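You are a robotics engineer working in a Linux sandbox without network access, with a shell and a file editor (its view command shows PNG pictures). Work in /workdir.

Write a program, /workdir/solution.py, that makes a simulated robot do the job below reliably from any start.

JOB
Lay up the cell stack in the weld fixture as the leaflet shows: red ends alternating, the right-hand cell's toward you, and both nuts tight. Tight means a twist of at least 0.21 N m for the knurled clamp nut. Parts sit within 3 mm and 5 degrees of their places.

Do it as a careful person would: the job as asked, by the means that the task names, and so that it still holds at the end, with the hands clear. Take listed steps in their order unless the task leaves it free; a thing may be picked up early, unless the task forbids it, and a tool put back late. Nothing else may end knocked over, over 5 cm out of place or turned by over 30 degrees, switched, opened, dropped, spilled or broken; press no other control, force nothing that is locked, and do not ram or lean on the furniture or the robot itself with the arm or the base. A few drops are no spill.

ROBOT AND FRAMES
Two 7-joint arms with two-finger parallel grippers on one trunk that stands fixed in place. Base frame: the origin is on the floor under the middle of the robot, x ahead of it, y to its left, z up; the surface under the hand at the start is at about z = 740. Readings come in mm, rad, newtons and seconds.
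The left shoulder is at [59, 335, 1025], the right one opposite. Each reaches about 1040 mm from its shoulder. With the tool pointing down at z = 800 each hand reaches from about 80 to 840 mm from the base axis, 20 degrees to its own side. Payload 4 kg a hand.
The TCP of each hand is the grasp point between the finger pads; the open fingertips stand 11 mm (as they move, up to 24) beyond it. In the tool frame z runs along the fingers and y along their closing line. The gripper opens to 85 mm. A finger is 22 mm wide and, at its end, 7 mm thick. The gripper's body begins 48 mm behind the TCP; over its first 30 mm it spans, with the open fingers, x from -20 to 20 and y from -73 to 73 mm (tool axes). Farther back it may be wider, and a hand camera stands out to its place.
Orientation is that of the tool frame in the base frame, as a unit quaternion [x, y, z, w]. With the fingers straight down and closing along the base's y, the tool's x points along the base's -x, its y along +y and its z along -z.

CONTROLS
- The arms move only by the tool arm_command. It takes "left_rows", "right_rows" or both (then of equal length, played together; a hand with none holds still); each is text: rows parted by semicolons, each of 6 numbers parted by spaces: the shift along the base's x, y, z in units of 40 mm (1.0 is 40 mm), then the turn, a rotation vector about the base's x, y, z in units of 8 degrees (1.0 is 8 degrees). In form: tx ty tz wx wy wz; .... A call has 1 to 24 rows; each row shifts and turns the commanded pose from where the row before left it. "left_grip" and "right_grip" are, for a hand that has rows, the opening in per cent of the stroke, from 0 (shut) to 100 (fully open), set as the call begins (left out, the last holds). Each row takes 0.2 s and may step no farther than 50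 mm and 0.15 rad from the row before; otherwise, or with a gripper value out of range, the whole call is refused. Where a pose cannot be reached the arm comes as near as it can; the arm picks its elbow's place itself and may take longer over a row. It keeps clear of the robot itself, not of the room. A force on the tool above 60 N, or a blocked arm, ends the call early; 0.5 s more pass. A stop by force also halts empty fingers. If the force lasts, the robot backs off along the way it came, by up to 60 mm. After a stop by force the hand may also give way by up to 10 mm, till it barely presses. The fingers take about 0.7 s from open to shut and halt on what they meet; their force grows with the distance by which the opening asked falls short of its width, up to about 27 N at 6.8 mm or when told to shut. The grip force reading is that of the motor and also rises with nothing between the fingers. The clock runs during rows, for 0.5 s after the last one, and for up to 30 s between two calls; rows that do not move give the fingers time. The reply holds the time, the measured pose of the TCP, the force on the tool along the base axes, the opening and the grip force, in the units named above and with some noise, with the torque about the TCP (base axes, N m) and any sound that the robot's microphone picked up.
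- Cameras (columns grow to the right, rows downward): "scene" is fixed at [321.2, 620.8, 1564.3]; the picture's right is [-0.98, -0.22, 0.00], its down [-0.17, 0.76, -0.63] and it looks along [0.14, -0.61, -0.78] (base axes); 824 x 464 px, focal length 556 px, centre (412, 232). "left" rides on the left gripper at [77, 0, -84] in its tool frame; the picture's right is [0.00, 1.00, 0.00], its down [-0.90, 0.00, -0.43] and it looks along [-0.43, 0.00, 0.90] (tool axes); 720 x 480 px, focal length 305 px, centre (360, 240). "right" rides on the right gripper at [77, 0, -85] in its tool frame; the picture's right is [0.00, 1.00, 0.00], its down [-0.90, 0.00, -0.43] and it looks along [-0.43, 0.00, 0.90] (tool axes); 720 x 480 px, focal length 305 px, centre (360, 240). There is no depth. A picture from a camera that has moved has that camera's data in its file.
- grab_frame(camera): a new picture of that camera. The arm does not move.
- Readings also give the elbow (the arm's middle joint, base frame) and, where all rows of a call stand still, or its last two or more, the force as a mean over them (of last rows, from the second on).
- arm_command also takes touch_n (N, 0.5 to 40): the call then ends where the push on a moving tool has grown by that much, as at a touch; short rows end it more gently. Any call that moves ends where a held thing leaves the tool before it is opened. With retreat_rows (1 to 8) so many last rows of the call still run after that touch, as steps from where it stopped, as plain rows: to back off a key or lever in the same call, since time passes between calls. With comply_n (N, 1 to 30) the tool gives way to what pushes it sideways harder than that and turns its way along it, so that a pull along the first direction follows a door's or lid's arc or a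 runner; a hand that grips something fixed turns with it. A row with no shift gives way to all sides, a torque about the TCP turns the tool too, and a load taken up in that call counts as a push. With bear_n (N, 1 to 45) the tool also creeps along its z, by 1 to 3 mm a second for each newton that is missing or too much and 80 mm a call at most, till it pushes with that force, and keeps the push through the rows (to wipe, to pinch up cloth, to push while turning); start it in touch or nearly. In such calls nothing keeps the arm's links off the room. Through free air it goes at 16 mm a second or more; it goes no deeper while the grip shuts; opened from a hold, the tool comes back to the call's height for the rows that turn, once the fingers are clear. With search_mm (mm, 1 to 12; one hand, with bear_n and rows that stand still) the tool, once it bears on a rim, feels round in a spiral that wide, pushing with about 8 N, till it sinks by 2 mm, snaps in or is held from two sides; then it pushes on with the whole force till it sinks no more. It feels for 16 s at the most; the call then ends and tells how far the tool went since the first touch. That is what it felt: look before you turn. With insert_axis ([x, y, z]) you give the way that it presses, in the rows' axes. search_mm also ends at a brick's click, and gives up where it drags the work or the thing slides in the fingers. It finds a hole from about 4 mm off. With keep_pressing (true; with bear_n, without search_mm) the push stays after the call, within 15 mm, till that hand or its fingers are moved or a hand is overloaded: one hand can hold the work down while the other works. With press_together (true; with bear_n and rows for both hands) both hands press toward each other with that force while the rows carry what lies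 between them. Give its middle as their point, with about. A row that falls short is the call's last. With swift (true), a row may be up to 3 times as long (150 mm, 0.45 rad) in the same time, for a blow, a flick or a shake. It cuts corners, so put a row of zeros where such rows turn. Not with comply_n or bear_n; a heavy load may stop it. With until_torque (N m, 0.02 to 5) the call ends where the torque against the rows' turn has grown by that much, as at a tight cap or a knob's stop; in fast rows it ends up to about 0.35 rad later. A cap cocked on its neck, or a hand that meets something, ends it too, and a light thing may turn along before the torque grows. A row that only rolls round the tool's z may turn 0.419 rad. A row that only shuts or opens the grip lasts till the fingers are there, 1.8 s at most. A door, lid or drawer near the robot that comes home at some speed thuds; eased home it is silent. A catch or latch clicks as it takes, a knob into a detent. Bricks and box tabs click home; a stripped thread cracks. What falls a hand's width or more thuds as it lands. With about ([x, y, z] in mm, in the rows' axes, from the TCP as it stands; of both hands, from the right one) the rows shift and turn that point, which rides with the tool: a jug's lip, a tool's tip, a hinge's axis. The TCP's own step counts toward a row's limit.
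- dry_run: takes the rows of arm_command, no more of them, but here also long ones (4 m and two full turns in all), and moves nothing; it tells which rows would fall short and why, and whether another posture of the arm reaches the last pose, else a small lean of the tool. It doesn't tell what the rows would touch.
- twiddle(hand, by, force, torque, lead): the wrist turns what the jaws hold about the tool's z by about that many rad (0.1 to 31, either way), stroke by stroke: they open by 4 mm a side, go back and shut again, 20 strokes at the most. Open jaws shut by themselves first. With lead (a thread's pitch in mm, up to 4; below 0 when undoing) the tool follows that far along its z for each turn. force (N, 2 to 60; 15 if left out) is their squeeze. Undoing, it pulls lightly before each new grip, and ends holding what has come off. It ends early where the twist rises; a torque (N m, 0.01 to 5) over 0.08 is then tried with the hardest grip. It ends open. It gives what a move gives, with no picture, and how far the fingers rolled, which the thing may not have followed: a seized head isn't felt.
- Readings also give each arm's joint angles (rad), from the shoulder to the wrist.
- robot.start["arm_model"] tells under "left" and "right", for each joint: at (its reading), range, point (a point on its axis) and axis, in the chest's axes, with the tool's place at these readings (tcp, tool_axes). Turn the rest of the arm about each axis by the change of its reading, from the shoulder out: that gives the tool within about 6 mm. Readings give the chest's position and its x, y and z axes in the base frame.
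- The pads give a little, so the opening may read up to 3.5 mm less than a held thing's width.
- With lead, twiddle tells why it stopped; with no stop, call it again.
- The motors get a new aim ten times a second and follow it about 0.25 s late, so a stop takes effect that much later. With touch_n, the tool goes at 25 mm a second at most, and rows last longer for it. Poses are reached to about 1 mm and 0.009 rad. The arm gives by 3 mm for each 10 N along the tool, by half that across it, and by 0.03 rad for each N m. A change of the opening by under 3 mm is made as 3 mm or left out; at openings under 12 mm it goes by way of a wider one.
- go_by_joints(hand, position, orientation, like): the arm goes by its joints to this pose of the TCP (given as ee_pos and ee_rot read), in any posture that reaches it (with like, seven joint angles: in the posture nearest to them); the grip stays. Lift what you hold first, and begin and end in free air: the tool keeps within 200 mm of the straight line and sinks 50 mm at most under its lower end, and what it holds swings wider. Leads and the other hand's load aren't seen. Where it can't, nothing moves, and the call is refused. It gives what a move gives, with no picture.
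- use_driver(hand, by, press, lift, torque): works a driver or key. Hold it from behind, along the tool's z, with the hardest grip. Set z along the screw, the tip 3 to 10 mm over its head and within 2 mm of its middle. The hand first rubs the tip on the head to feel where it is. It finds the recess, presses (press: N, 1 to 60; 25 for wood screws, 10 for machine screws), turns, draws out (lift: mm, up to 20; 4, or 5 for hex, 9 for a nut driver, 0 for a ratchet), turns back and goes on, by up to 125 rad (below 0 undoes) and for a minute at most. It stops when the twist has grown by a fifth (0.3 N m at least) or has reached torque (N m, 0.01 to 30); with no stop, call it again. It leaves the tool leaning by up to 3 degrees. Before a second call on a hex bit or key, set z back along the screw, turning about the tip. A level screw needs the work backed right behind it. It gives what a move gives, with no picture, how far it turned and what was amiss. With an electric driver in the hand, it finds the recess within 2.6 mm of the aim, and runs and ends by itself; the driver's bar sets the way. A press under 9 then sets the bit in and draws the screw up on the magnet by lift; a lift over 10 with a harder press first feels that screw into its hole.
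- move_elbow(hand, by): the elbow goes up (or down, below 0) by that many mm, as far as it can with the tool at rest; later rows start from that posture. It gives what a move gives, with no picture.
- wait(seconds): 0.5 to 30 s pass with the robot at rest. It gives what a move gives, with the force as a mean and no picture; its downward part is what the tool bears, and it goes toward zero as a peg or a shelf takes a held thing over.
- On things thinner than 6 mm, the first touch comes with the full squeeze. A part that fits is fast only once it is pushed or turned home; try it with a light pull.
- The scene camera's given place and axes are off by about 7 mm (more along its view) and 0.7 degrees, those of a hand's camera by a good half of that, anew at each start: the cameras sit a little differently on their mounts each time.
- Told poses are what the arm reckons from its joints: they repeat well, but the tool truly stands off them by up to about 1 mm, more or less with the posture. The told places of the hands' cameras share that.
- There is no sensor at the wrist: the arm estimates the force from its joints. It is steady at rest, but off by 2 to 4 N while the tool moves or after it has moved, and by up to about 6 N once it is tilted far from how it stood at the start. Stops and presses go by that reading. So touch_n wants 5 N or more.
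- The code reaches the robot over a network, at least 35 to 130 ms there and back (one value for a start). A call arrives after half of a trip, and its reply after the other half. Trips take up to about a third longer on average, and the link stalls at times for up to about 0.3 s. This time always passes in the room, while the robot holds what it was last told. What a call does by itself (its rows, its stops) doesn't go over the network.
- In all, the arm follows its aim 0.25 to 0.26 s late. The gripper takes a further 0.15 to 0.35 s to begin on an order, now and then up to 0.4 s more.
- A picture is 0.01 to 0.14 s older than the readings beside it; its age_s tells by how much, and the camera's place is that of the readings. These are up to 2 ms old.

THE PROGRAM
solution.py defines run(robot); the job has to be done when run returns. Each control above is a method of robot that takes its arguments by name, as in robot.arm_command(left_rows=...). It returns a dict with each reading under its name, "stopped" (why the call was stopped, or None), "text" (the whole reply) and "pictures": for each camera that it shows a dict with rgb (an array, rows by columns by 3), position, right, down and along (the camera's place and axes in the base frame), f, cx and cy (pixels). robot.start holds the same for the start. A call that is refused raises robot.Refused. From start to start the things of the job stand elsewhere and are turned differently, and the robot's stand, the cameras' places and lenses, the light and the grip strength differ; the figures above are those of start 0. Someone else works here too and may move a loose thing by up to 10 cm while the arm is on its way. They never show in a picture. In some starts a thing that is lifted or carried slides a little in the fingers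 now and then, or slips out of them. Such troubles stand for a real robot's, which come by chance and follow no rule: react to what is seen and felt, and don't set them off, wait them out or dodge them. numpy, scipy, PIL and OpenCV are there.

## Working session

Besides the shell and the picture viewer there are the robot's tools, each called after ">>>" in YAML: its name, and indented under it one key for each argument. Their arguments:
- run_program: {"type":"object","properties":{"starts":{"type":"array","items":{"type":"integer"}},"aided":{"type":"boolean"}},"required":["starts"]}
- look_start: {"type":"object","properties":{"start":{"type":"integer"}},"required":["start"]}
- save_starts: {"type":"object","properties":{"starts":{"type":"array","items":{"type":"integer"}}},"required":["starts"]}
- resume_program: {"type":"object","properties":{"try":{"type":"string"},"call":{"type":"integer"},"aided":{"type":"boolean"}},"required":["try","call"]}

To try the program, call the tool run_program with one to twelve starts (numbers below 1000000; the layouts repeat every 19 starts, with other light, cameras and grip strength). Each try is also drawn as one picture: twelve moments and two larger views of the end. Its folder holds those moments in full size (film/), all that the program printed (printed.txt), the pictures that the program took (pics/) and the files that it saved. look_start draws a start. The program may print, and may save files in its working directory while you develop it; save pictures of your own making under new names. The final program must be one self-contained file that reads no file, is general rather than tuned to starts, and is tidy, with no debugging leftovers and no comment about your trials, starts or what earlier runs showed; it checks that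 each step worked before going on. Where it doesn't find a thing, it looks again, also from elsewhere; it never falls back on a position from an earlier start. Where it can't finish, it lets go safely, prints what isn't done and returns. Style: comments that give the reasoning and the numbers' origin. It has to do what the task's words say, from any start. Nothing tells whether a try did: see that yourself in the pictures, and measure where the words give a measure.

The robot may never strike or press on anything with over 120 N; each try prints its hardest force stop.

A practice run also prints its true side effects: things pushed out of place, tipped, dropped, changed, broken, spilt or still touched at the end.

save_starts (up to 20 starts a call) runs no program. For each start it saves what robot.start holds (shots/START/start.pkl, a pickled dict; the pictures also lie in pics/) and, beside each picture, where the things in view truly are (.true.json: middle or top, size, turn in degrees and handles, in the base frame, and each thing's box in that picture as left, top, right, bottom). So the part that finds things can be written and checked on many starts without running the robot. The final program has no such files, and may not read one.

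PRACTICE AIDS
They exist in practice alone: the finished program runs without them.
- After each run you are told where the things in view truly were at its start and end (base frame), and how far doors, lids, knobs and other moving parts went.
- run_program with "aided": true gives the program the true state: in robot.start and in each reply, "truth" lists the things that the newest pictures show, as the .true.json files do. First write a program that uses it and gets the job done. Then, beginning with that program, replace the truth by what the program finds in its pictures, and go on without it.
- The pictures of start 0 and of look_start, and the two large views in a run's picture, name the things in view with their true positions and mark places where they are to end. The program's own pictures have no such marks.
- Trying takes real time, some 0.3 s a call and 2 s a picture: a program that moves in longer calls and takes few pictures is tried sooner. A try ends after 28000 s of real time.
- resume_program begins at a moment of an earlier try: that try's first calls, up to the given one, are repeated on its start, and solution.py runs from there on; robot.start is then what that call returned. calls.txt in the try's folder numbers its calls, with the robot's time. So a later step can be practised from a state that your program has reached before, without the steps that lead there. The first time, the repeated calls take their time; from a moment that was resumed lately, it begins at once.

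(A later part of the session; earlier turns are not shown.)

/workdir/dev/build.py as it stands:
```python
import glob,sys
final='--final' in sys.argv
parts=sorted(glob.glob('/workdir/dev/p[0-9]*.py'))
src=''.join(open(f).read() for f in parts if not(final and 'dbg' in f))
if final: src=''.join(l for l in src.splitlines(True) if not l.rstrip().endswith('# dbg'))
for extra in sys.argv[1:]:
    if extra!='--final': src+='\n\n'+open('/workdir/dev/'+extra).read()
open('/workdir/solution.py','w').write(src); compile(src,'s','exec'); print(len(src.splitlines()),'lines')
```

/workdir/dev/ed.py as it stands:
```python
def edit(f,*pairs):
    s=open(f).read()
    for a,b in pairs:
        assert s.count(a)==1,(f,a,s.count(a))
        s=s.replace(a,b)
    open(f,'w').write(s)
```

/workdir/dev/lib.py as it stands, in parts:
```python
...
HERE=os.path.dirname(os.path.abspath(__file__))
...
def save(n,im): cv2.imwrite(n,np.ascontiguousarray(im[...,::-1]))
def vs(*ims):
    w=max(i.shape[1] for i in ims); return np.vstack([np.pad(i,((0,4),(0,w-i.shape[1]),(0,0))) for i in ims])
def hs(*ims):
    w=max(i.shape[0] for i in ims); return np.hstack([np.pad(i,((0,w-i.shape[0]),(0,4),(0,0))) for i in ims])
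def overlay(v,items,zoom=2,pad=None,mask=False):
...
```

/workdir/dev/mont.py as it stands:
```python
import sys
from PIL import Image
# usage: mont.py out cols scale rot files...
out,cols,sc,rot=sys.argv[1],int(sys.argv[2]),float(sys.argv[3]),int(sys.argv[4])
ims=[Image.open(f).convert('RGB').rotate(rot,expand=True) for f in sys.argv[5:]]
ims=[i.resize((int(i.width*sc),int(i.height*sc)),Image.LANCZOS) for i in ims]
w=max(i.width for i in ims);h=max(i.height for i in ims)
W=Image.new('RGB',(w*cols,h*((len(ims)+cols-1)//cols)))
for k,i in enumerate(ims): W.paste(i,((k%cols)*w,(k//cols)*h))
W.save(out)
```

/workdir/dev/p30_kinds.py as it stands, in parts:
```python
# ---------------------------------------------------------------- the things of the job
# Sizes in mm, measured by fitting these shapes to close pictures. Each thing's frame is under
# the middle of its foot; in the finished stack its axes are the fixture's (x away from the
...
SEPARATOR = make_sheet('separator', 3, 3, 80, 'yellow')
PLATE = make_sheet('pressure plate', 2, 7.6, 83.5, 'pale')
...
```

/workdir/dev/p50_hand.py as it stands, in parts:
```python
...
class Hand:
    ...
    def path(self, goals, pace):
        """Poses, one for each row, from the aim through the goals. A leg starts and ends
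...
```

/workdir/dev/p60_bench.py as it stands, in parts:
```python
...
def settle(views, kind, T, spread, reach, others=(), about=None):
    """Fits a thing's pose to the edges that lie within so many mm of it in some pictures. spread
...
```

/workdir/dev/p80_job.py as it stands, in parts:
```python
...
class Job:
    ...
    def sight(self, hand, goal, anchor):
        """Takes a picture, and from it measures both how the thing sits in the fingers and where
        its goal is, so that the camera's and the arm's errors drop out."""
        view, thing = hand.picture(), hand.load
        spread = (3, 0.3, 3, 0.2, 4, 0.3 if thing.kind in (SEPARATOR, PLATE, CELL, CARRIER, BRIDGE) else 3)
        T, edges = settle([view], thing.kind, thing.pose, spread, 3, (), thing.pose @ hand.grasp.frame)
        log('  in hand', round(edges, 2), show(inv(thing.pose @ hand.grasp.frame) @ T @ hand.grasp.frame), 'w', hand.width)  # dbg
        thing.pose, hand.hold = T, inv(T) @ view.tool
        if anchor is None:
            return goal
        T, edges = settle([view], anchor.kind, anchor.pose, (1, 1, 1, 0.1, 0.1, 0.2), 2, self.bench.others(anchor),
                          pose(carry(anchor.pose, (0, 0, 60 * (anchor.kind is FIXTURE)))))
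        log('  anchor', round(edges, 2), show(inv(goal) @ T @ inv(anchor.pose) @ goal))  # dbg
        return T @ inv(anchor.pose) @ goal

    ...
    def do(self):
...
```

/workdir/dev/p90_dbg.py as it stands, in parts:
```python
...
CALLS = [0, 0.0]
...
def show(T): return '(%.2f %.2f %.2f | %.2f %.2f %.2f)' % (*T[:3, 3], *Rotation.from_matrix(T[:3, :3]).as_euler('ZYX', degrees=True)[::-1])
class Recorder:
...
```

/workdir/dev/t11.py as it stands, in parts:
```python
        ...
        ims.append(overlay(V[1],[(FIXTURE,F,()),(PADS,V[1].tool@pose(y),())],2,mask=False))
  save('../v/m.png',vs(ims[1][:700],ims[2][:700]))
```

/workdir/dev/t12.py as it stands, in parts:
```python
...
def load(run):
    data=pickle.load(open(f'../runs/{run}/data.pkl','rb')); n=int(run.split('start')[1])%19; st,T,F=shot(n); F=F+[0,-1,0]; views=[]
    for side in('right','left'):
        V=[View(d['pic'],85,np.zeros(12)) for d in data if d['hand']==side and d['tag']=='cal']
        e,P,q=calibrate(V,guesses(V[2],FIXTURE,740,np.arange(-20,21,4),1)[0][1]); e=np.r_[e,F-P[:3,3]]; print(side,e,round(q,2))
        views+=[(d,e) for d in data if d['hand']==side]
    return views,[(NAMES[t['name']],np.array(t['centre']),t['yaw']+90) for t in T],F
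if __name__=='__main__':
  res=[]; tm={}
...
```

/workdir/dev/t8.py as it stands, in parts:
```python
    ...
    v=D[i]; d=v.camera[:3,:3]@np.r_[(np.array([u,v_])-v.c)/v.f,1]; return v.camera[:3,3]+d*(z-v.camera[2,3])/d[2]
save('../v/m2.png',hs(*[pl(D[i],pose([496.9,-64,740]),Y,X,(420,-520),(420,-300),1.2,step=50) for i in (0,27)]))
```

>>> run_program:
  starts: [0]

```text
start 0: the program ran to its end; ended at 122 s after 59 calls; force stops 0; side effects: st sheet1 is still touched; picture: runs/007_start0/film.png
truly, at the start (base frame, mm): prismatic cell middle [632.0, 242.0, 793.0], turned -90.0 degrees; prismatic cell middle [632.0, 184.0, 793.0], turned -90.0 degrees; prismatic cell middle [632.0, 126.0, 793.0], turned -90.0 degrees; prismatic cell middle [632.0, 68.0, 793.0], turned -90.0 degrees; pressure plate middle [642.0, -295.0, 788.0], turned -90.0 degrees; pressure plate middle [642.0, -455.0, 788.0], turned -90.0 degrees; insulating separator middle [642.0, -334.0, 786.0], turned -90.0 degrees; insulating separator middle [642.0, -376.0, 786.0], turned -90.0 degrees; insulating separator middle [642.0, -414.0, 786.0], turned -90.0 degrees; busbar carrier middle [460.0, -378.0, 753.0], turned -84.0 degrees; bridge busbar middle [610.0, 348.0, 750.0], turned 39.0 degrees; bridge busbar middle [417.0, 140.0, 750.0], turned -61.0 degrees; bridge busbar middle [411.0, 274.0, 750.0], turned -160.0 degrees; black pole lug middle [503.0, 74.0, 751.0], turned 20.0 degrees; red pole lug middle [395.0, 17.0, 751.0], turned -57.0 degrees; knurled clamp nut middle [446.0, -43.0, 748.0], turned -20.0 degrees
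truly, at the end (base frame, mm): prismatic cell middle [632.0, 242.0, 793.0], turned -90.0 degrees; prismatic cell middle [632.0, 184.0, 793.0], turned -90.0 degrees; prismatic cell middle [632.0, 126.0, 793.0], turned -90.0 degrees; prismatic cell middle [632.0, 68.0, 793.0], turned -90.0 degrees; pressure plate middle [642.0, -295.0, 788.0], turned -90.0 degrees; pressure plate middle [642.0, -455.0, 788.0], turned -90.0 degrees; insulating separator middle [642.0, -334.0, 786.0], turned -90.0 degrees; insulating separator middle [597.0, -115.0, 794.0], turned -90.0 degrees; insulating separator middle [642.0, -414.0, 786.0], turned -90.0 degrees; busbar carrier middle [460.0, -378.0, 753.0], turned -84.0 degrees; bridge busbar middle [610.0, 348.0, 750.0], turned 39.0 degrees; bridge busbar middle [417.0, 140.0, 750.0], turned -61.0 degrees; bridge busbar middle [411.0, 274.0, 750.0], turned -160.0 degrees; black pole lug middle [503.0, 74.0, 751.0], turned 20.0 degrees; red pole lug middle [395.0, 17.0, 751.0], turned -57.0 degrees; knurled clamp nut middle [446.0, -43.0, 748.0], turned -20.0 degrees
0.7246552321446934 (597.06 -115.72 741.00 | -0.10 -0.08 -0.06)
[36 62s]   found weld fixture (596.21 -114.89 740.00 | 0.00 0.00 0.04)
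[36 62s]   found cell (631.45 193.17 744.41 | 5.21 -0.15 0.12)
[36 62s]   found cell (631.61 242.39 744.82 | 0.09 -0.18 -0.00)
[36 62s]   found cell (631.53 69.20 745.36 | 0.89 -0.23 -0.07)
[36 62s]   found cell (630.98 125.64 743.88 | -0.50 0.28 -0.07)
[36 62s]   found busbar carrier (458.66 -378.02 740.06 | -0.23 -0.04 5.85)
[36 62s]   found separator (641.14 -377.57 745.21 | 0.00 -0.03 0.03)
[36 62s]   found separator (641.49 -334.80 744.39 | -1.69 -0.26 -0.01)
[36 62s]   found separator (641.03 -415.11 743.85 | -1.70 -0.01 -0.04)
[36 62s]   found pressure plate (641.55 -455.02 744.69 | -0.11 -0.28 0.07)
[36 62s]   found pressure plate (641.68 -295.59 745.26 | -0.68 -0.43 0.10)
[36 62s]   found bridge busbar (609.15 348.18 739.93 | -0.03 0.03 128.74)
[36 62s]   found bridge busbar (410.37 274.43 739.93 | 0.09 0.04 109.67)
[36 62s]   found bridge busbar (416.42 140.27 739.69 | -0.01 -0.11 28.97)
[36 62s]   found clamp nut (445.30 -42.99 740.09 | -0.01 0.00 -0.00)
[36 62s]   found clamp nut (431.35 -166.00 740.14 | -0.01 0.02 -0.00)
[36 62s]   found red pole lug (393.63 17.97 740.03 | -0.02 0.03 33.32)
[36 62s]   found black pole lug (502.68 73.42 739.79 | -0.01 -0.02 110.13)
[36 62s]   found leaflet (788.20 -96.75 740.00 | 0.00 0.00 1.00)
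[37 62s] middle separator direct_moves right cost 0.3 grasp 180 18 58 (641.14 -377.57 745.21 | 0.00 -0.03 0.03) -> (596.21 -114.89 754.00 | 0.00 0.00 0.04)
[41 99s]   inspect True (-0.35 1.05 -1.13 | 0.44 0.26 0.06)
[44 103s]   hover 0.72 0.27 (0.36 1.03 0.74 | 0.87 -0.33 0.02) (641.16 -375.49 744.82 | 1.31 -0.11 0.12)
[47 108s]   gripped 3.0 22.2 [0.1 1.3 0.4] (-0.00 -0.16 -0.28 | 0.11 -0.41 0.08)
[48 109s]   lifted 3.0 [-0.7  1.2 -2.7]
[52 115s]   in hand 0.69 (-1.10 0.22 4.58 | -0.15 -0.79 -0.13) w 3.0
[52 115s]   anchor 0.65 (-0.09 -0.30 -0.32 | -0.11 -0.05 -0.06)
[54 116s]   in hand 0.69 (-0.50 0.11 1.83 | -0.07 -0.30 0.05) w 3.0
[54 116s]   anchor 0.63 (-0.15 0.06 -0.35 | -0.11 -0.04 -0.03)
[54 116s]   miss (0.51 -0.22 57.82 | -0.02 0.47 -0.00)
[56 117s]   in hand 0.72 (-0.20 -0.02 0.74 | 0.01 -0.15 -0.04) w 3.0
[56 117s]   anchor 0.63 (-0.20 -0.09 -0.16 | -0.12 -0.05 -0.03)
[56 117s]   miss (-0.40 0.48 52.34 | 0.06 0.16 -0.01)
[58 122s]   fed True short 0 (0.99 0.12 6.03 | -0.13 0.13 -0.05) [-0.3  1.   0.5]
Not done: the middle separator did not go in
[59 122s] real time 74 cpu 30
```

```bash
cd /workdir/dev; ls ../runs/007_start0/pics | tr '\n' ' '; cat > replay.py <<'EOF'
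# replays a recorded try offline; the program's calls must come in the same order
from lib import *
import lib,sys
from PIL import Image
class End(Exception): pass
class Replay:
    replay=True
    class Refused(Exception): pass
    def __init__(s,run,stop=None):
        s.dir=f'{HERE}/../runs/{run}'; s.tape=pickle.load(open(s.dir+'/tape.pkl','rb')); s.i=0; s.stop=stop
        s.files=sorted((f for f in glob.glob(s.dir+'/pics/*.png') if not os.path.basename(f).startswith('000')),key=lambda f:int(os.path.basename(f).split('_')[0])); s.k=0
        s.start=s.tape[0][2]
        for c,p in s.start['pictures'].items(): p['rgb']=np.array(Image.open(f'{s.dir}/pics/000_{c}.png').convert('RGB'))
    def __getattr__(s,name):
        def call(**kw):
            if name=='dry_run' and (s.i+1>=len(s.tape) or s.tape[s.i+1][0]!='dry_run'): return dict(text='ok')
            s.i+=1
            while s.i<len(s.tape) and s.tape[s.i][0]=='dry_run' and name!='dry_run': s.i+=1
            if s.i>=len(s.tape) or (s.stop and s.i>s.stop): raise End()
            n,k,r=s.tape[s.i]
            if n!=name: print('DIVERGED at',s.i,n,name); raise End()
            if isinstance(r,str): raise s.Refused(r)
            r=dict(r)
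            if r.get('pictures'):
                r['pictures']={c:dict(p,rgb=np.array(Image.open(s.files[s.k]).convert('RGB'))) for c,p in r['pictures'].items()}; s.k+=1
            return r
        return call
FITS=[]
_settle=lib.settle
def rec_settle(views,kind,T,spread,reach,others=(),about=None,**kw):
    out=_settle(views,kind,T,spread,reach,others,about,**kw)
    FITS.append(dict(call=CALLS[0],by=sys._getframe(1).f_code.co_name,views=views,kind=kind,T=T,out=out[0],score=out[1],others=others,about=about,spread=spread,reach=reach)); return out
lib.settle=rec_settle
def replay(run,stop=None):
    CALLS[:]=[0,0.0]; FITS.clear(); r=Recorder(Replay(run,stop)); job=Job(r)
    try: job.do()
    except End: pass
    except Trouble as t: print('Trouble',t)
    return job
if __name__=='__main__':
    replay(sys.argv[1],int(sys.argv[2]) if len(sys.argv)>2 else None)
EOF
cat > t21.py <<'EOF'
from replay import *
job=replay('007_start0')
F=[f for f in FITS if f['by'] in('sight','pick')]
ims=[overlay(f['views'][-1],[(f['kind'],f['T'],f['others'])],1,None,True) for f in F[:3]]+[overlay(F[1]['views'][-1],[],1)]
save('../v/m.png',vs(hs(*ims[:2]),hs(*ims[2:])))
save('../v/m2.png',hs(overlay(F[1]['views'][-1],[(F[1]['kind'],F[1]['T'],())],4,15),overlay(F[1]['views'][-1],[(F[1]['kind'],F[1]['out'],())],4,15)))
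EOF
python3 t21.py | tail -12
```

```text
000_left.json 000_left.png 000_right.json 000_right.png 000_scene.json 000_scene.png 004_right.json 004_right.png 006_right.json 006_right.png 009_right.json 009_right.png 011_right.json 011_right.png 013_right.json 013_right.png 017_right.json 017_right.png 019_right.json 019_right.png 022_right.json 022_right.png 026_left.json 026_left.png 028_left.json 028_left.png 031_left.json 031_left.png 033_left.json 033_left.png 036_left.json 036_left.png 040_left.json 040_left.png 042_left.json 042_left.png 045_left.json 045_left.png 052_right.json 052_right.png 055_right.json 055_right.png 065_right.json 065_right.png 067_right.json 067_right.png 070_right.json 070_right.png 073_right.json 073_right.png Traceback (most recent call last):
  File "/workdir/dev/t21.py", line 2, in <module>
    job=replay('007_start0')
  File "/workdir/dev/replay.py", line 35, in replay
    CALLS[:]=[0,0.0]; FITS.clear(); r=Recorder(Replay(run,stop)); job=Job(r)
                                               ~~~~~~^^^^^^^^^^
  File "/workdir/dev/replay.py", line 10, in __init__
    s.dir=f'{HERE}/../runs/{run}'; s.tape=pickle.load(open(s.dir+'/tape.pkl','rb')); s.i=0; s.stop=stop
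                                                      ~~~~^^^^^^^^^^^^^^^^^^^^^^^^
FileNotFoundError: [Errno 2] No such file or directory: '/workdir/dev/../runs/007_start0/tape.pkl'
```

View /workdir/v/m.png

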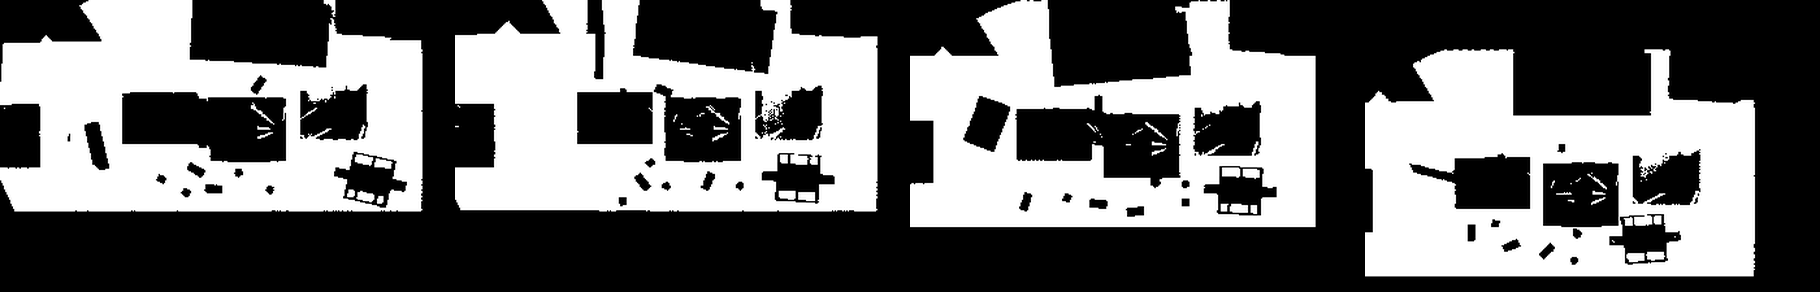

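View /workdir/v/m2.png

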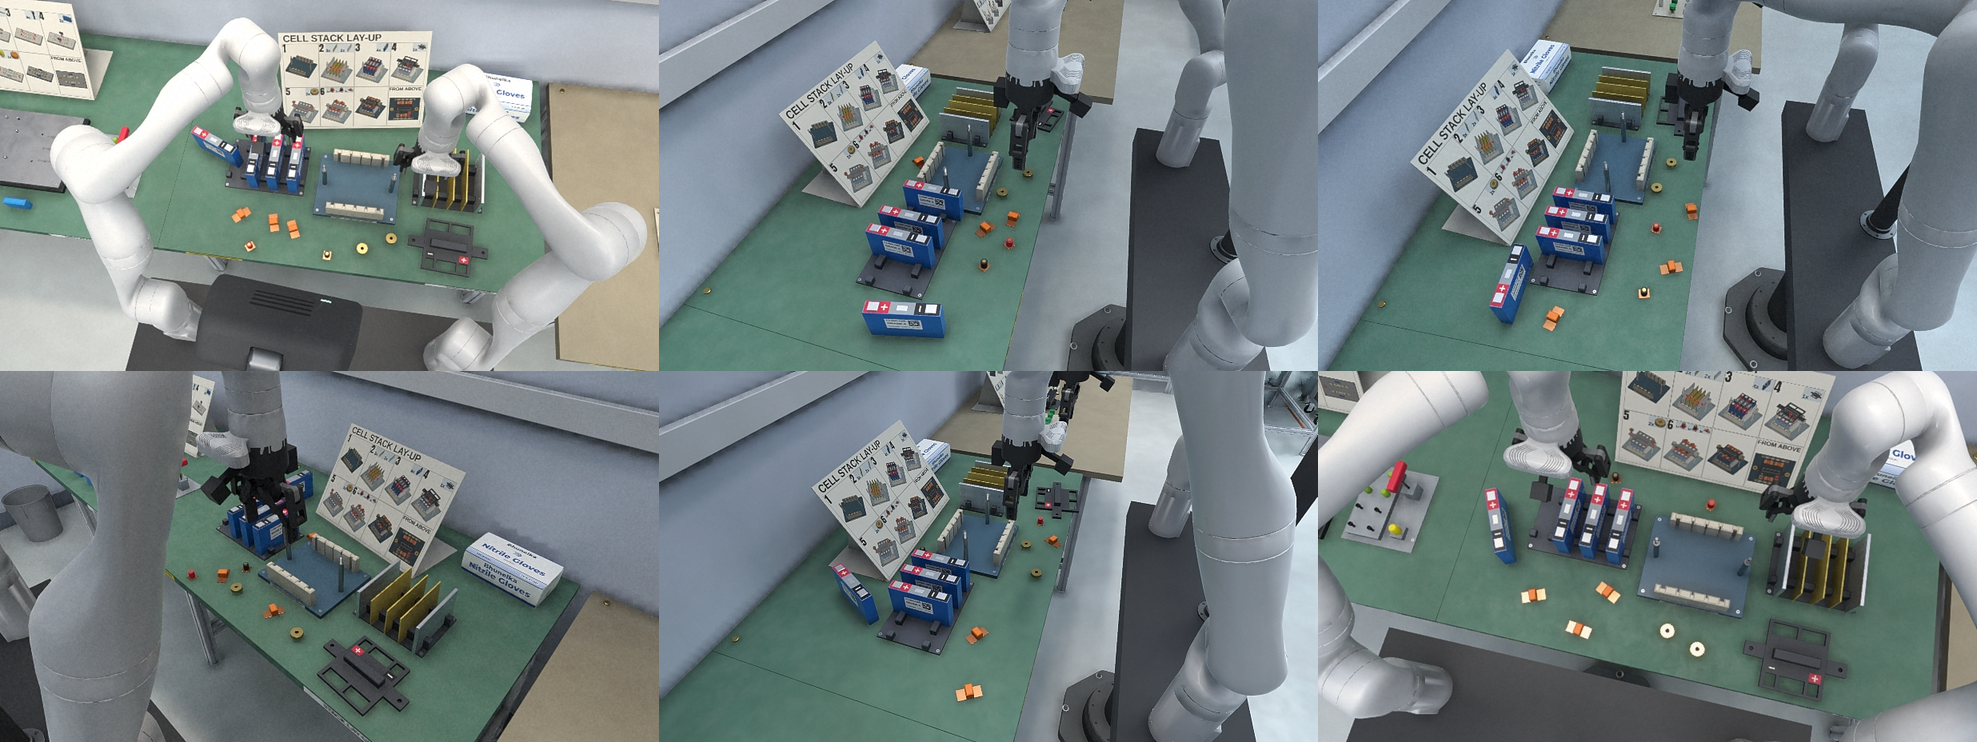

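```bash
cd /workdir; ls -la runs/007_start0; cat runs/007_start0/printed.txt | head -5; find / -name tape.pkl 2>/dev/null; tail -32 solution.py
```

```text
total 1504
drwxr-xr-x  4 agent agent    4096 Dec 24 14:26 .
drwxr-xr-x 11 agent agent    4096 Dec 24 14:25 ..
-rw-r--r--  1 agent agent    1276 Jan  1  1970 calls.txt
drwxr-xr-x  2 agent agent    4096 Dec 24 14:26 film
-rw-r--r--  1 agent agent 1449953 Jan  1  1970 film.png
drwxr-xr-x  2 agent agent    4096 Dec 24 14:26 pics
-rw-r--r--  1 agent agent    2760 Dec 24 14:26 printed.txt
-rw-r--r--  1 agent agent   64422 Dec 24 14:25 solution.py
[7 13s] calibrated right [ 2.15 -2.14  5.89  0.38 -0.04 -0.13  0.75 -0.09 -0.04  0.    0.    0.47] 0.6921256286585143 (596.21 -114.89 739.53 | -0.08 -0.05 0.04)
[25 44s] calibrated left [-1.28 -1.   -0.28  0.45  0.21  0.23  0.61 -0.04  0.5  -0.85  0.83 -1.  ] 0.7246552321446934 (597.06 -115.72 741.00 | -0.10 -0.08 -0.06)
[36 62s]   found weld fixture (596.21 -114.89 740.00 | 0.00 0.00 0.04)
[36 62s]   found cell (631.45 193.17 744.41 | 5.21 -0.15 0.12)
[36 62s]   found cell (631.61 242.39 744.82 | 0.09 -0.18 -0.00)
    finally:  # dbg
        robot.save()  # dbg


import pickle, time  # dbg
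np.set_printoptions(precision=2, suppress=True, linewidth=200)
CALLS = [0, 0.0]
def log(*a): print('[%d %.0fs]' % tuple(CALLS), *a)
def show(T): return '(%.2f %.2f %.2f | %.2f %.2f %.2f)' % (*T[:3, 3], *Rotation.from_matrix(T[:3, :3]).as_euler('ZYX', degrees=True)[::-1])
class Recorder:
    def __init__(self, robot):
        self.robot, self.start, self.tape, self.t0 = robot, robot.start, [], time.time()
        self.tape.append(('start', {}, self.thin(robot.start)))
    def thin(self, r):
        r = dict(r)
        if r.get('pictures'): r['pictures'] = {c: {k: v for k, v in p.items() if k != 'rgb'} for c, p in r['pictures'].items()}
        return r
    def __getattr__(self, name):
        f = getattr(self.robot, name)
        if name == 'Refused': return f
        def call(**kw):
            try: r = f(**kw)
            except self.robot.Refused as e:
                self.tape.append((name, kw, str(e))); log('REFUSED', name, str(e)[:300]); raise
            self.tape.append((name, kw, self.thin(r))); CALLS[0] += 1; CALLS[1] = r.get('t', CALLS[1])
            extra = [l for l in r['text'].splitlines() if 'sound' in l.lower() or 'heard' in l.lower() or 'microph' in l.lower()]
            if extra or (r.get('stopped') and 'touch_n' not in kw): log('   !!', name, r.get('stopped'), extra)
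            return r
        return call
    def save(self):
        if not getattr(self.robot, 'replay', False): pickle.dump(self.tape, open('tape.pkl', 'wb'))
        log('real time', round(time.time() - self.t0), 'cpu', round(time.process_time()))
```

```bash
cd /workdir; sed -i "s/if not getattr(self.robot, 'replay', False):/if type(self.robot).__name__ != 'Replay':/" dev/p90_dbg.py; python3 dev/mont.py v/m.png 2 1.25 180 runs/007_start0/pics/0{52,55,65,73}_right.png; cat runs/007_start0/calls.txt | tail -25
```

```text
35 61.5 s arm_command
36 61.6 s grab_frame
37 89.2 s dry_run
38 92.9 s arm_command
39 98.2 s arm_command
40 99.4 s arm_command
41 99.4 s grab_frame
42 101.3 s arm_command
43 102.7 s arm_command
44 102.7 s grab_frame
45 103.8 s arm_command
46 106.1 s arm_command
47 107.5 s arm_command
48 109.0 s arm_command
49 110.7 s arm_command
50 113.5 s arm_command
51 115.0 s arm_command
52 115.1 s grab_frame
53 116.1 s arm_command
54 116.1 s grab_frame
55 117.1 s arm_command
56 117.2 s grab_frame
57 118.2 s arm_command
58 121.9 s arm_command
59 122.0 s grab_frame
```

View /workdir/v/m.png

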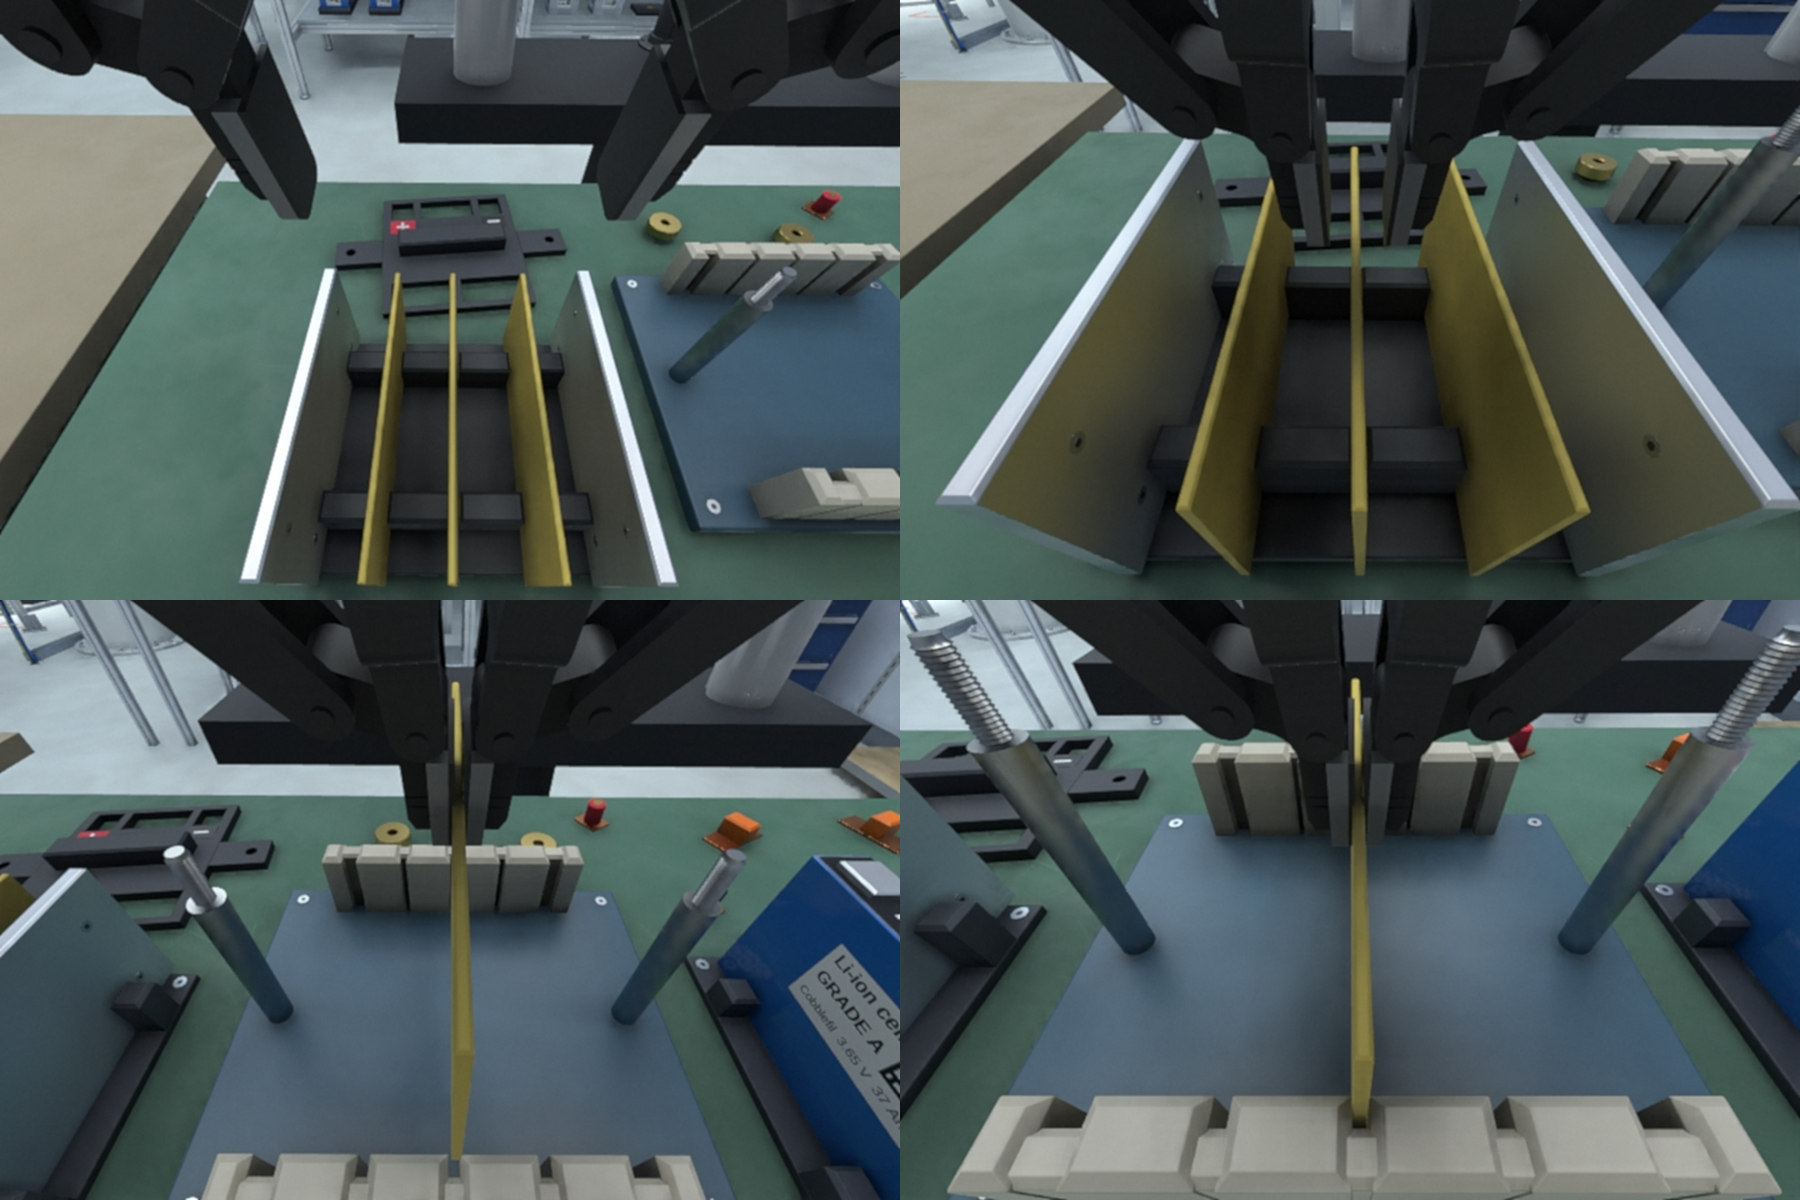

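```bash
cd /workdir/dev; python3 - <<'EOF'
from ed import edit
edit('p80_job.py',
("        T, edges = settle([view], thing.kind, thing.pose, spread, 3, (), thing","        if thing.kind in (SEPARATOR, PLATE):\n            spread = (0.01, 0.3, 0.01, 0.2, 0.01, 0.3)\n        T, edges = settle([view], thing.kind, thing.pose, spread, 3, (), thing"),
)
EOF
python3 build.py
```

```text
1355 lines
```

>>> run_program:
  starts: [0]

```text
start 0: the program ran to its end; ended at 229 s after 138 calls; force stops 0; side effects: st plate0 is still touched; picture: runs/008_start0/film.png
truly, at the start (base frame, mm): prismatic cell middle [632.0, 242.0, 793.0], turned -90.0 degrees; prismatic cell middle [632.0, 184.0, 793.0], turned -90.0 degrees; prismatic cell middle [632.0, 126.0, 793.0], turned -90.0 degrees; prismatic cell middle [632.0, 68.0, 793.0], turned -90.0 degrees; pressure plate middle [642.0, -295.0, 788.0], turned -90.0 degrees; pressure plate middle [642.0, -455.0, 788.0], turned -90.0 degrees; insulating separator middle [642.0, -334.0, 786.0], turned -90.0 degrees; insulating separator middle [642.0, -376.0, 786.0], turned -90.0 degrees; insulating separator middle [642.0, -414.0, 786.0], turned -90.0 degrees; busbar carrier middle [460.0, -378.0, 753.0], turned -84.0 degrees; bridge busbar middle [610.0, 348.0, 750.0], turned 39.0 degrees; bridge busbar middle [417.0, 140.0, 750.0], turned -61.0 degrees; bridge busbar middle [411.0, 274.0, 750.0], turned -160.0 degrees; black pole lug middle [503.0, 74.0, 751.0], turned 20.0 degrees; red pole lug middle [395.0, 17.0, 751.0], turned -57.0 degrees; knurled clamp nut middle [446.0, -43.0, 748.0], turned -20.0 degrees
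truly, at the end (base frame, mm): prismatic cell middle [632.0, 242.0, 793.0], turned -90.0 degrees; prismatic cell middle [632.0, 184.0, 793.0], turned -90.0 degrees; prismatic cell middle [632.0, 126.0, 793.0], turned -90.0 degrees; prismatic cell middle [632.0, 68.0, 793.0], turned -90.0 degrees; pressure plate middle [598.0, -51.0, 838.0], turned 90.0 degrees; pressure plate middle [642.0, -455.0, 788.0], turned -90.0 degrees; insulating separator middle [597.0, -145.0, 794.0], turned -90.0 degrees; insulating separator middle [597.0, -115.0, 794.0], turned -90.0 degrees; insulating separator middle [597.0, -84.0, 794.0], turned 90.0 degrees; busbar carrier middle [460.0, -378.0, 753.0], turned -84.0 degrees; bridge busbar middle [610.0, 348.0, 750.0], turned 39.0 degrees; bridge busbar middle [417.0, 140.0, 750.0], turned -61.0 degrees; bridge busbar middle [411.0, 274.0, 750.0], turned -160.0 degrees; black pole lug middle [503.0, 74.0, 751.0], turned 20.0 degrees; red pole lug middle [395.0, 17.0, 751.0], turned -57.0 degrees; knurled clamp nut middle [446.0, -43.0, 748.0], turned -20.0 degrees
 165s]   confirm 0.78 (0.61 -0.21 -0.49 | -0.00 -0.10 0.18)
[88 165s] right separator direct_moves right cost 1.0 grasp 180 18 58 (641.52 -334.91 744.53 | -1.72 -0.32 -0.03) -> (596.27 -145.14 754.00 | 0.00 0.00 0.01)
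[91 172s]   inspect True (-1.51 2.47 -0.64 | 1.75 0.94 0.17)
[94 176s]   hover 0.67 0.84 (0.99 -2.63 1.01 | -2.00 -0.63 -0.01) (641.02 -335.10 744.81 | -1.96 -0.01 0.10)
[97 180s]   gripped 3.0 22.1 [-0.4 -0.2  1.2] (0.34 0.28 -0.21 | 0.20 -0.08 -0.25)
[98 182s]   lifted 3.0 [-1.1 -0.1 -2.2]
[102 187s]   in hand 0.6 (-0.00 0.13 -0.00 | -0.08 -0.00 -0.11) w 3.0
[102 187s]   anchor 0.63 (-0.50 -0.53 -0.52 | -0.06 -0.02 -0.03)
[104 188s]   in hand 0.58 (-0.00 0.07 -0.00 | 0.01 -0.00 0.05) w 3.0
[104 188s]   anchor 0.6 (-0.33 -0.03 -0.28 | -0.03 -0.02 -0.05)
[104 188s]   miss (0.38 -0.82 54.85 | -0.35 0.19 -0.36)
[106 189s]   in hand 0.59 (-0.00 -0.01 -0.00 | -0.02 -0.00 -0.03) w 3.0
[106 189s]   anchor 0.61 (-0.29 -0.27 -0.26 | -0.04 -0.01 -0.06)
[106 189s]   miss (-0.89 -0.10 52.07 | 0.18 0.32 0.15)
[108 194s]   fed False short 0 (0.28 0.58 -0.56 | 0.26 -0.01 0.05) [-1.3  0.5  4.6]
[113 200s]   confirm 0.79 (0.64 0.66 -0.71 | 0.23 -0.13 0.08)
[114 200s] left plate direct_moves right cost 3.0 grasp 180 18 72 (641.64 -295.51 745.39 | -0.60 -0.31 0.15) -> (596.26 -51.41 754.00 | 0.00 0.00 -179.99)
[116 203s]   inspect True (-3.65 -0.88 -5.16 | -0.28 1.59 0.18)
[117 203s] left plate direct_moves right cost 3.0 grasp 180 18 72 (638.02 -296.45 740.21 | -0.88 1.28 0.31) -> (596.26 -51.41 754.00 | 0.00 0.00 -179.99)
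[119 204s]   inspect True (-2.38 -0.03 -2.33 | -0.24 1.76 0.07)
[122 207s]   hover 0.61 0.27 (6.63 1.97 -2.27 | 1.62 -3.36 -0.47) (642.08 -294.57 735.29 | 0.47 -0.33 -0.06)
[125 212s]   gripped 8.1 27.2 [-1.2  0.6  0.2] (-0.23 0.30 -0.85 | 0.25 -0.27 0.21)
[126 213s]   lifted 8.1 [-0.3  0.  -4.1]
[131 224s]   in hand 0.47 (-0.00 -0.38 0.00 | -0.04 -0.00 -0.45) w 8.1
[131 224s]   anchor 0.53 (0.73 -0.02 0.20 | 0.15 -0.01 0.02)
[133 225s]   in hand 0.42 (-0.00 0.01 0.00 | -0.07 0.00 -0.01) w 8.1
[133 225s]   anchor 0.53 (0.51 0.16 0.14 | 0.17 0.01 0.05)
[133 225s]   miss (0.25 0.90 55.42 | 0.35 -0.06 -0.11)
[135 226s]   in hand 0.46 (-0.00 0.00 0.00 | 0.04 0.00 -0.02) w 8.1
[135 226s]   anchor 0.53 (0.60 -0.08 0.06 | 0.17 -0.00 0.06)
[135 226s]   miss (0.31 -0.07 52.33 | -0.18 -0.26 -0.13)
[137 229s]   fed True short 0 (0.02 -0.33 30.51 | -0.10 0.37 0.16) [-1.2  1.2 -2.1]
Not done: the left plate did not go in
[138 229s] real time 137 cpu 40
```

```bash
cd /workdir; sed -n 20,70p runs/008_start0/printed.txt; cd dev; cat > t21.py <<'EOF'
from replay import *
import io,contextlib
with contextlib.redirect_stdout(io.StringIO()): job=replay('008_start0')
F=[f for f in FITS if f['kind'] is PLATE and f['call']>113]
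for f in F: print(f['call'],f['by'],show(f['T']),show(f['out']),f['score'])
F=[f for f in F if f['by'] in('check','pick','sight')]
ims=[overlay(f['views'][-1],[(f['kind'],f['out'],f['others'])],2,None,False) for f in F]
save('../v/m.png',cv2.resize(vs(hs(ims[0],ims[-4]),hs(ims[-3],ims[-1])),None,fx=.68,fy=.68,interpolation=cv2.INTER_AREA))
EOF
python3 t21.py
```

```text
[36 62s]   found black pole lug (502.73 73.89 739.71 | -0.02 0.00 110.23)
[36 62s]   found leaflet (788.27 -96.79 740.00 | 0.00 0.00 1.00)
[37 62s] middle separator direct_moves right cost 0.3 grasp 180 18 58 (641.26 -377.61 744.67 | 0.00 -0.10 0.10) -> (596.27 -114.81 754.00 | 0.00 0.00 0.01)
[41 102s]   inspect True (-0.90 1.66 -0.77 | 1.02 0.45 0.07)
[44 106s]   hover 0.67 0.27 (0.55 0.16 0.74 | 0.08 -0.25 0.00) (640.92 -375.80 744.64 | 1.10 0.09 0.16)
[47 110s]   gripped 3.3 22.1 [-0.8  0.   0.1] (0.03 -0.59 -0.07 | 0.14 0.15 0.32)
[48 112s]   lifted 3.0 [ 0.5  0.1 -2.3]
[52 118s]   in hand 0.59 (-0.00 0.13 -0.00 | -0.10 0.00 -0.11) w 3.0
[52 118s]   anchor 0.64 (0.10 -0.28 -0.24 | -0.11 -0.04 -0.05)
[54 119s]   in hand 0.58 (-0.00 0.05 -0.00 | -0.03 0.00 0.04) w 3.0
[54 119s]   anchor 0.63 (-0.25 -0.19 -0.24 | -0.10 -0.06 -0.02)
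[54 119s]   miss (0.94 -0.66 54.90 | -0.18 -0.07 -0.19)
[56 120s]   in hand 0.58 (-0.00 -0.01 -0.00 | 0.01 0.00 -0.00) w 3.0
[56 120s]   anchor 0.63 (-0.18 -0.24 -0.27 | -0.11 -0.07 -0.03)
[56 120s]   miss (0.03 0.35 51.98 | -0.20 -0.03 0.29)
[58 125s]   fed False short 0 (-0.33 0.44 -1.00 | 0.44 0.17 -0.21) [-0.3 -0.4  3.6]
[63 131s]   confirm 0.76 (1.25 0.30 -0.30 | 0.43 -0.35 -0.23)
[64 131s] left separator direct_moves right cost 1.0 grasp 180 18 58 (641.07 -415.30 743.75 | -1.71 -0.06 -0.09) -> (596.27 -84.48 754.00 | 0.00 0.00 -179.99)
[66 134s]   inspect True (0.09 -0.11 0.50 | -0.39 -0.01 0.09)
[69 137s]   hover 0.68 0.84 (0.05 0.43 0.84 | 0.21 -0.08 0.03) (641.21 -414.94 745.08 | -1.89 -0.14 0.04)
[72 141s]   gripped 3.0 21.3 [-0.6  0.  -0.3] (0.05 0.66 -0.26 | 0.36 0.14 -0.20)
[73 143s]   lifted 3.0 [-0.3 -0.1 -2.9]
[78 153s]   in hand 0.67 (-0.00 0.16 0.00 | -0.06 -0.00 -0.06) w 3.0
[78 153s]   anchor 0.6 (0.42 -0.03 0.36 | 0.08 0.02 0.04)
[80 154s]   in hand 0.64 (-0.00 -0.04 0.00 | -0.03 -0.00 -0.04) w 3.0
[80 154s]   anchor 0.57 (0.25 -0.12 0.13 | 0.09 0.05 0.05)
[80 154s]   miss (-0.27 -0.12 55.08 | 0.21 0.05 -0.17)
[82 159s]   fed False short 0 (0.14 -0.24 -0.64 | -0.36 -0.19 -0.21) [-0.2 -0.7  5. ]
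[87 165s]   confirm 0.78 (0.61 -0.21 -0.49 | -0.00 -0.10 0.18)
[88 165s] right separator direct_moves right cost 1.0 grasp 180 18 58 (641.52 -334.91 744.53 | -1.72 -0.32 -0.03) -> (596.27 -145.14 754.00 | 0.00 0.00 0.01)
[91 172s]   inspect True (-1.51 2.47 -0.64 | 1.75 0.94 0.17)
[94 176s]   hover 0.67 0.84 (0.99 -2.63 1.01 | -2.00 -0.63 -0.01) (641.02 -335.10 744.81 | -1.96 -0.01 0.10)
[97 180s]   gripped 3.0 22.1 [-0.4 -0.2  1.2] (0.34 0.28 -0.21 | 0.20 -0.08 -0.25)
[98 182s]   lifted 3.0 [-1.1 -0.1 -2.2]
[102 187s]   in hand 0.6 (-0.00 0.13 -0.00 | -0.08 -0.00 -0.11) w 3.0
[102 187s]   anchor 0.63 (-0.50 -0.53 -0.52 | -0.06 -0.02 -0.03)
[104 188s]   in hand 0.58 (-0.00 0.07 -0.00 | 0.01 -0.00 0.05) w 3.0
[104 188s]   anchor 0.6 (-0.33 -0.03 -0.28 | -0.03 -0.02 -0.05)
[104 188s]   miss (0.38 -0.82 54.85 | -0.35 0.19 -0.36)
[106 189s]   in hand 0.59 (-0.00 -0.01 -0.00 | -0.02 -0.00 -0.03) w 3.0
[106 189s]   anchor 0.61 (-0.29 -0.27 -0.26 | -0.04 -0.01 -0.06)
[106 189s]   miss (-0.89 -0.10 52.07 | 0.18 0.32 0.15)
[108 194s]   fed False short 0 (0.28 0.58 -0.56 | 0.26 -0.01 0.05) [-1.3  0.5  4.6]
[113 200s]   confirm 0.79 (0.64 0.66 -0.71 | 0.23 -0.13 0.08)
[114 200s] left plate direct_moves right cost 3.0 grasp 180 18 72 (641.64 -295.51 745.39 | -0.60 -0.31 0.15) -> (596.26 -51.41 754.00 | 0.00 0.00 -179.99)
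[116 203s]   inspect True (-3.65 -0.88 -5.16 | -0.28 1.59 0.18)
[117 203s] left plate direct_moves right cost 3.0 grasp 180 18 72 (638.02 -296.45 740.21 | -0.88 1.28 0.31) -> (596.26 -51.41 754.00 | 0.00 0.00 -179.99)
[119 204s]   inspect True (-2.38 -0.03 -2.33 | -0.24 1.76 0.07)
[122 207s]   hover 0.61 0.27 (6.63 1.97 -2.27 | 1.62 -3.36 -0.47) (642.08 -294.57 735.29 | 0.47 -0.33 -0.06)
[125 212s]   gripped 8.1 27.2 [-1.2  0.6  0.2] (-0.23 0.30 -0.85 | 0.25 -0.27 0.21)
[126 213s]   lifted 8.1 [-0.3  0.  -4.1]
116 check (641.64 -295.51 745.39 | -0.60 -0.31 0.15) (638.02 -296.45 740.21 | -0.88 1.28 0.31) 0.49615156013753764
119 check (638.02 -296.45 740.21 | -0.88 1.28 0.31) (635.59 -296.53 737.94 | -1.12 3.04 0.35) 0.5041765264356173
122 pick (635.59 -296.53 737.94 | -1.12 3.04 0.35) (642.08 -294.57 735.29 | 0.47 -0.33 -0.06) 0.607942843385578
131 sight (596.20 -52.46 817.25 | 0.30 0.42 179.89) (596.20 -52.89 817.26 | 0.34 0.43 179.44) 0.47120213075564893
133 sight (595.50 -52.23 809.56 | 0.45 -0.06 179.95) (595.50 -52.31 809.56 | 0.51 -0.06 179.94) 0.4213366070393593
135 sight (595.35 -51.17 806.39 | 0.02 -0.26 179.95) (595.35 -51.11 806.39 | -0.01 -0.26 179.93) 0.45835334841916403
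```

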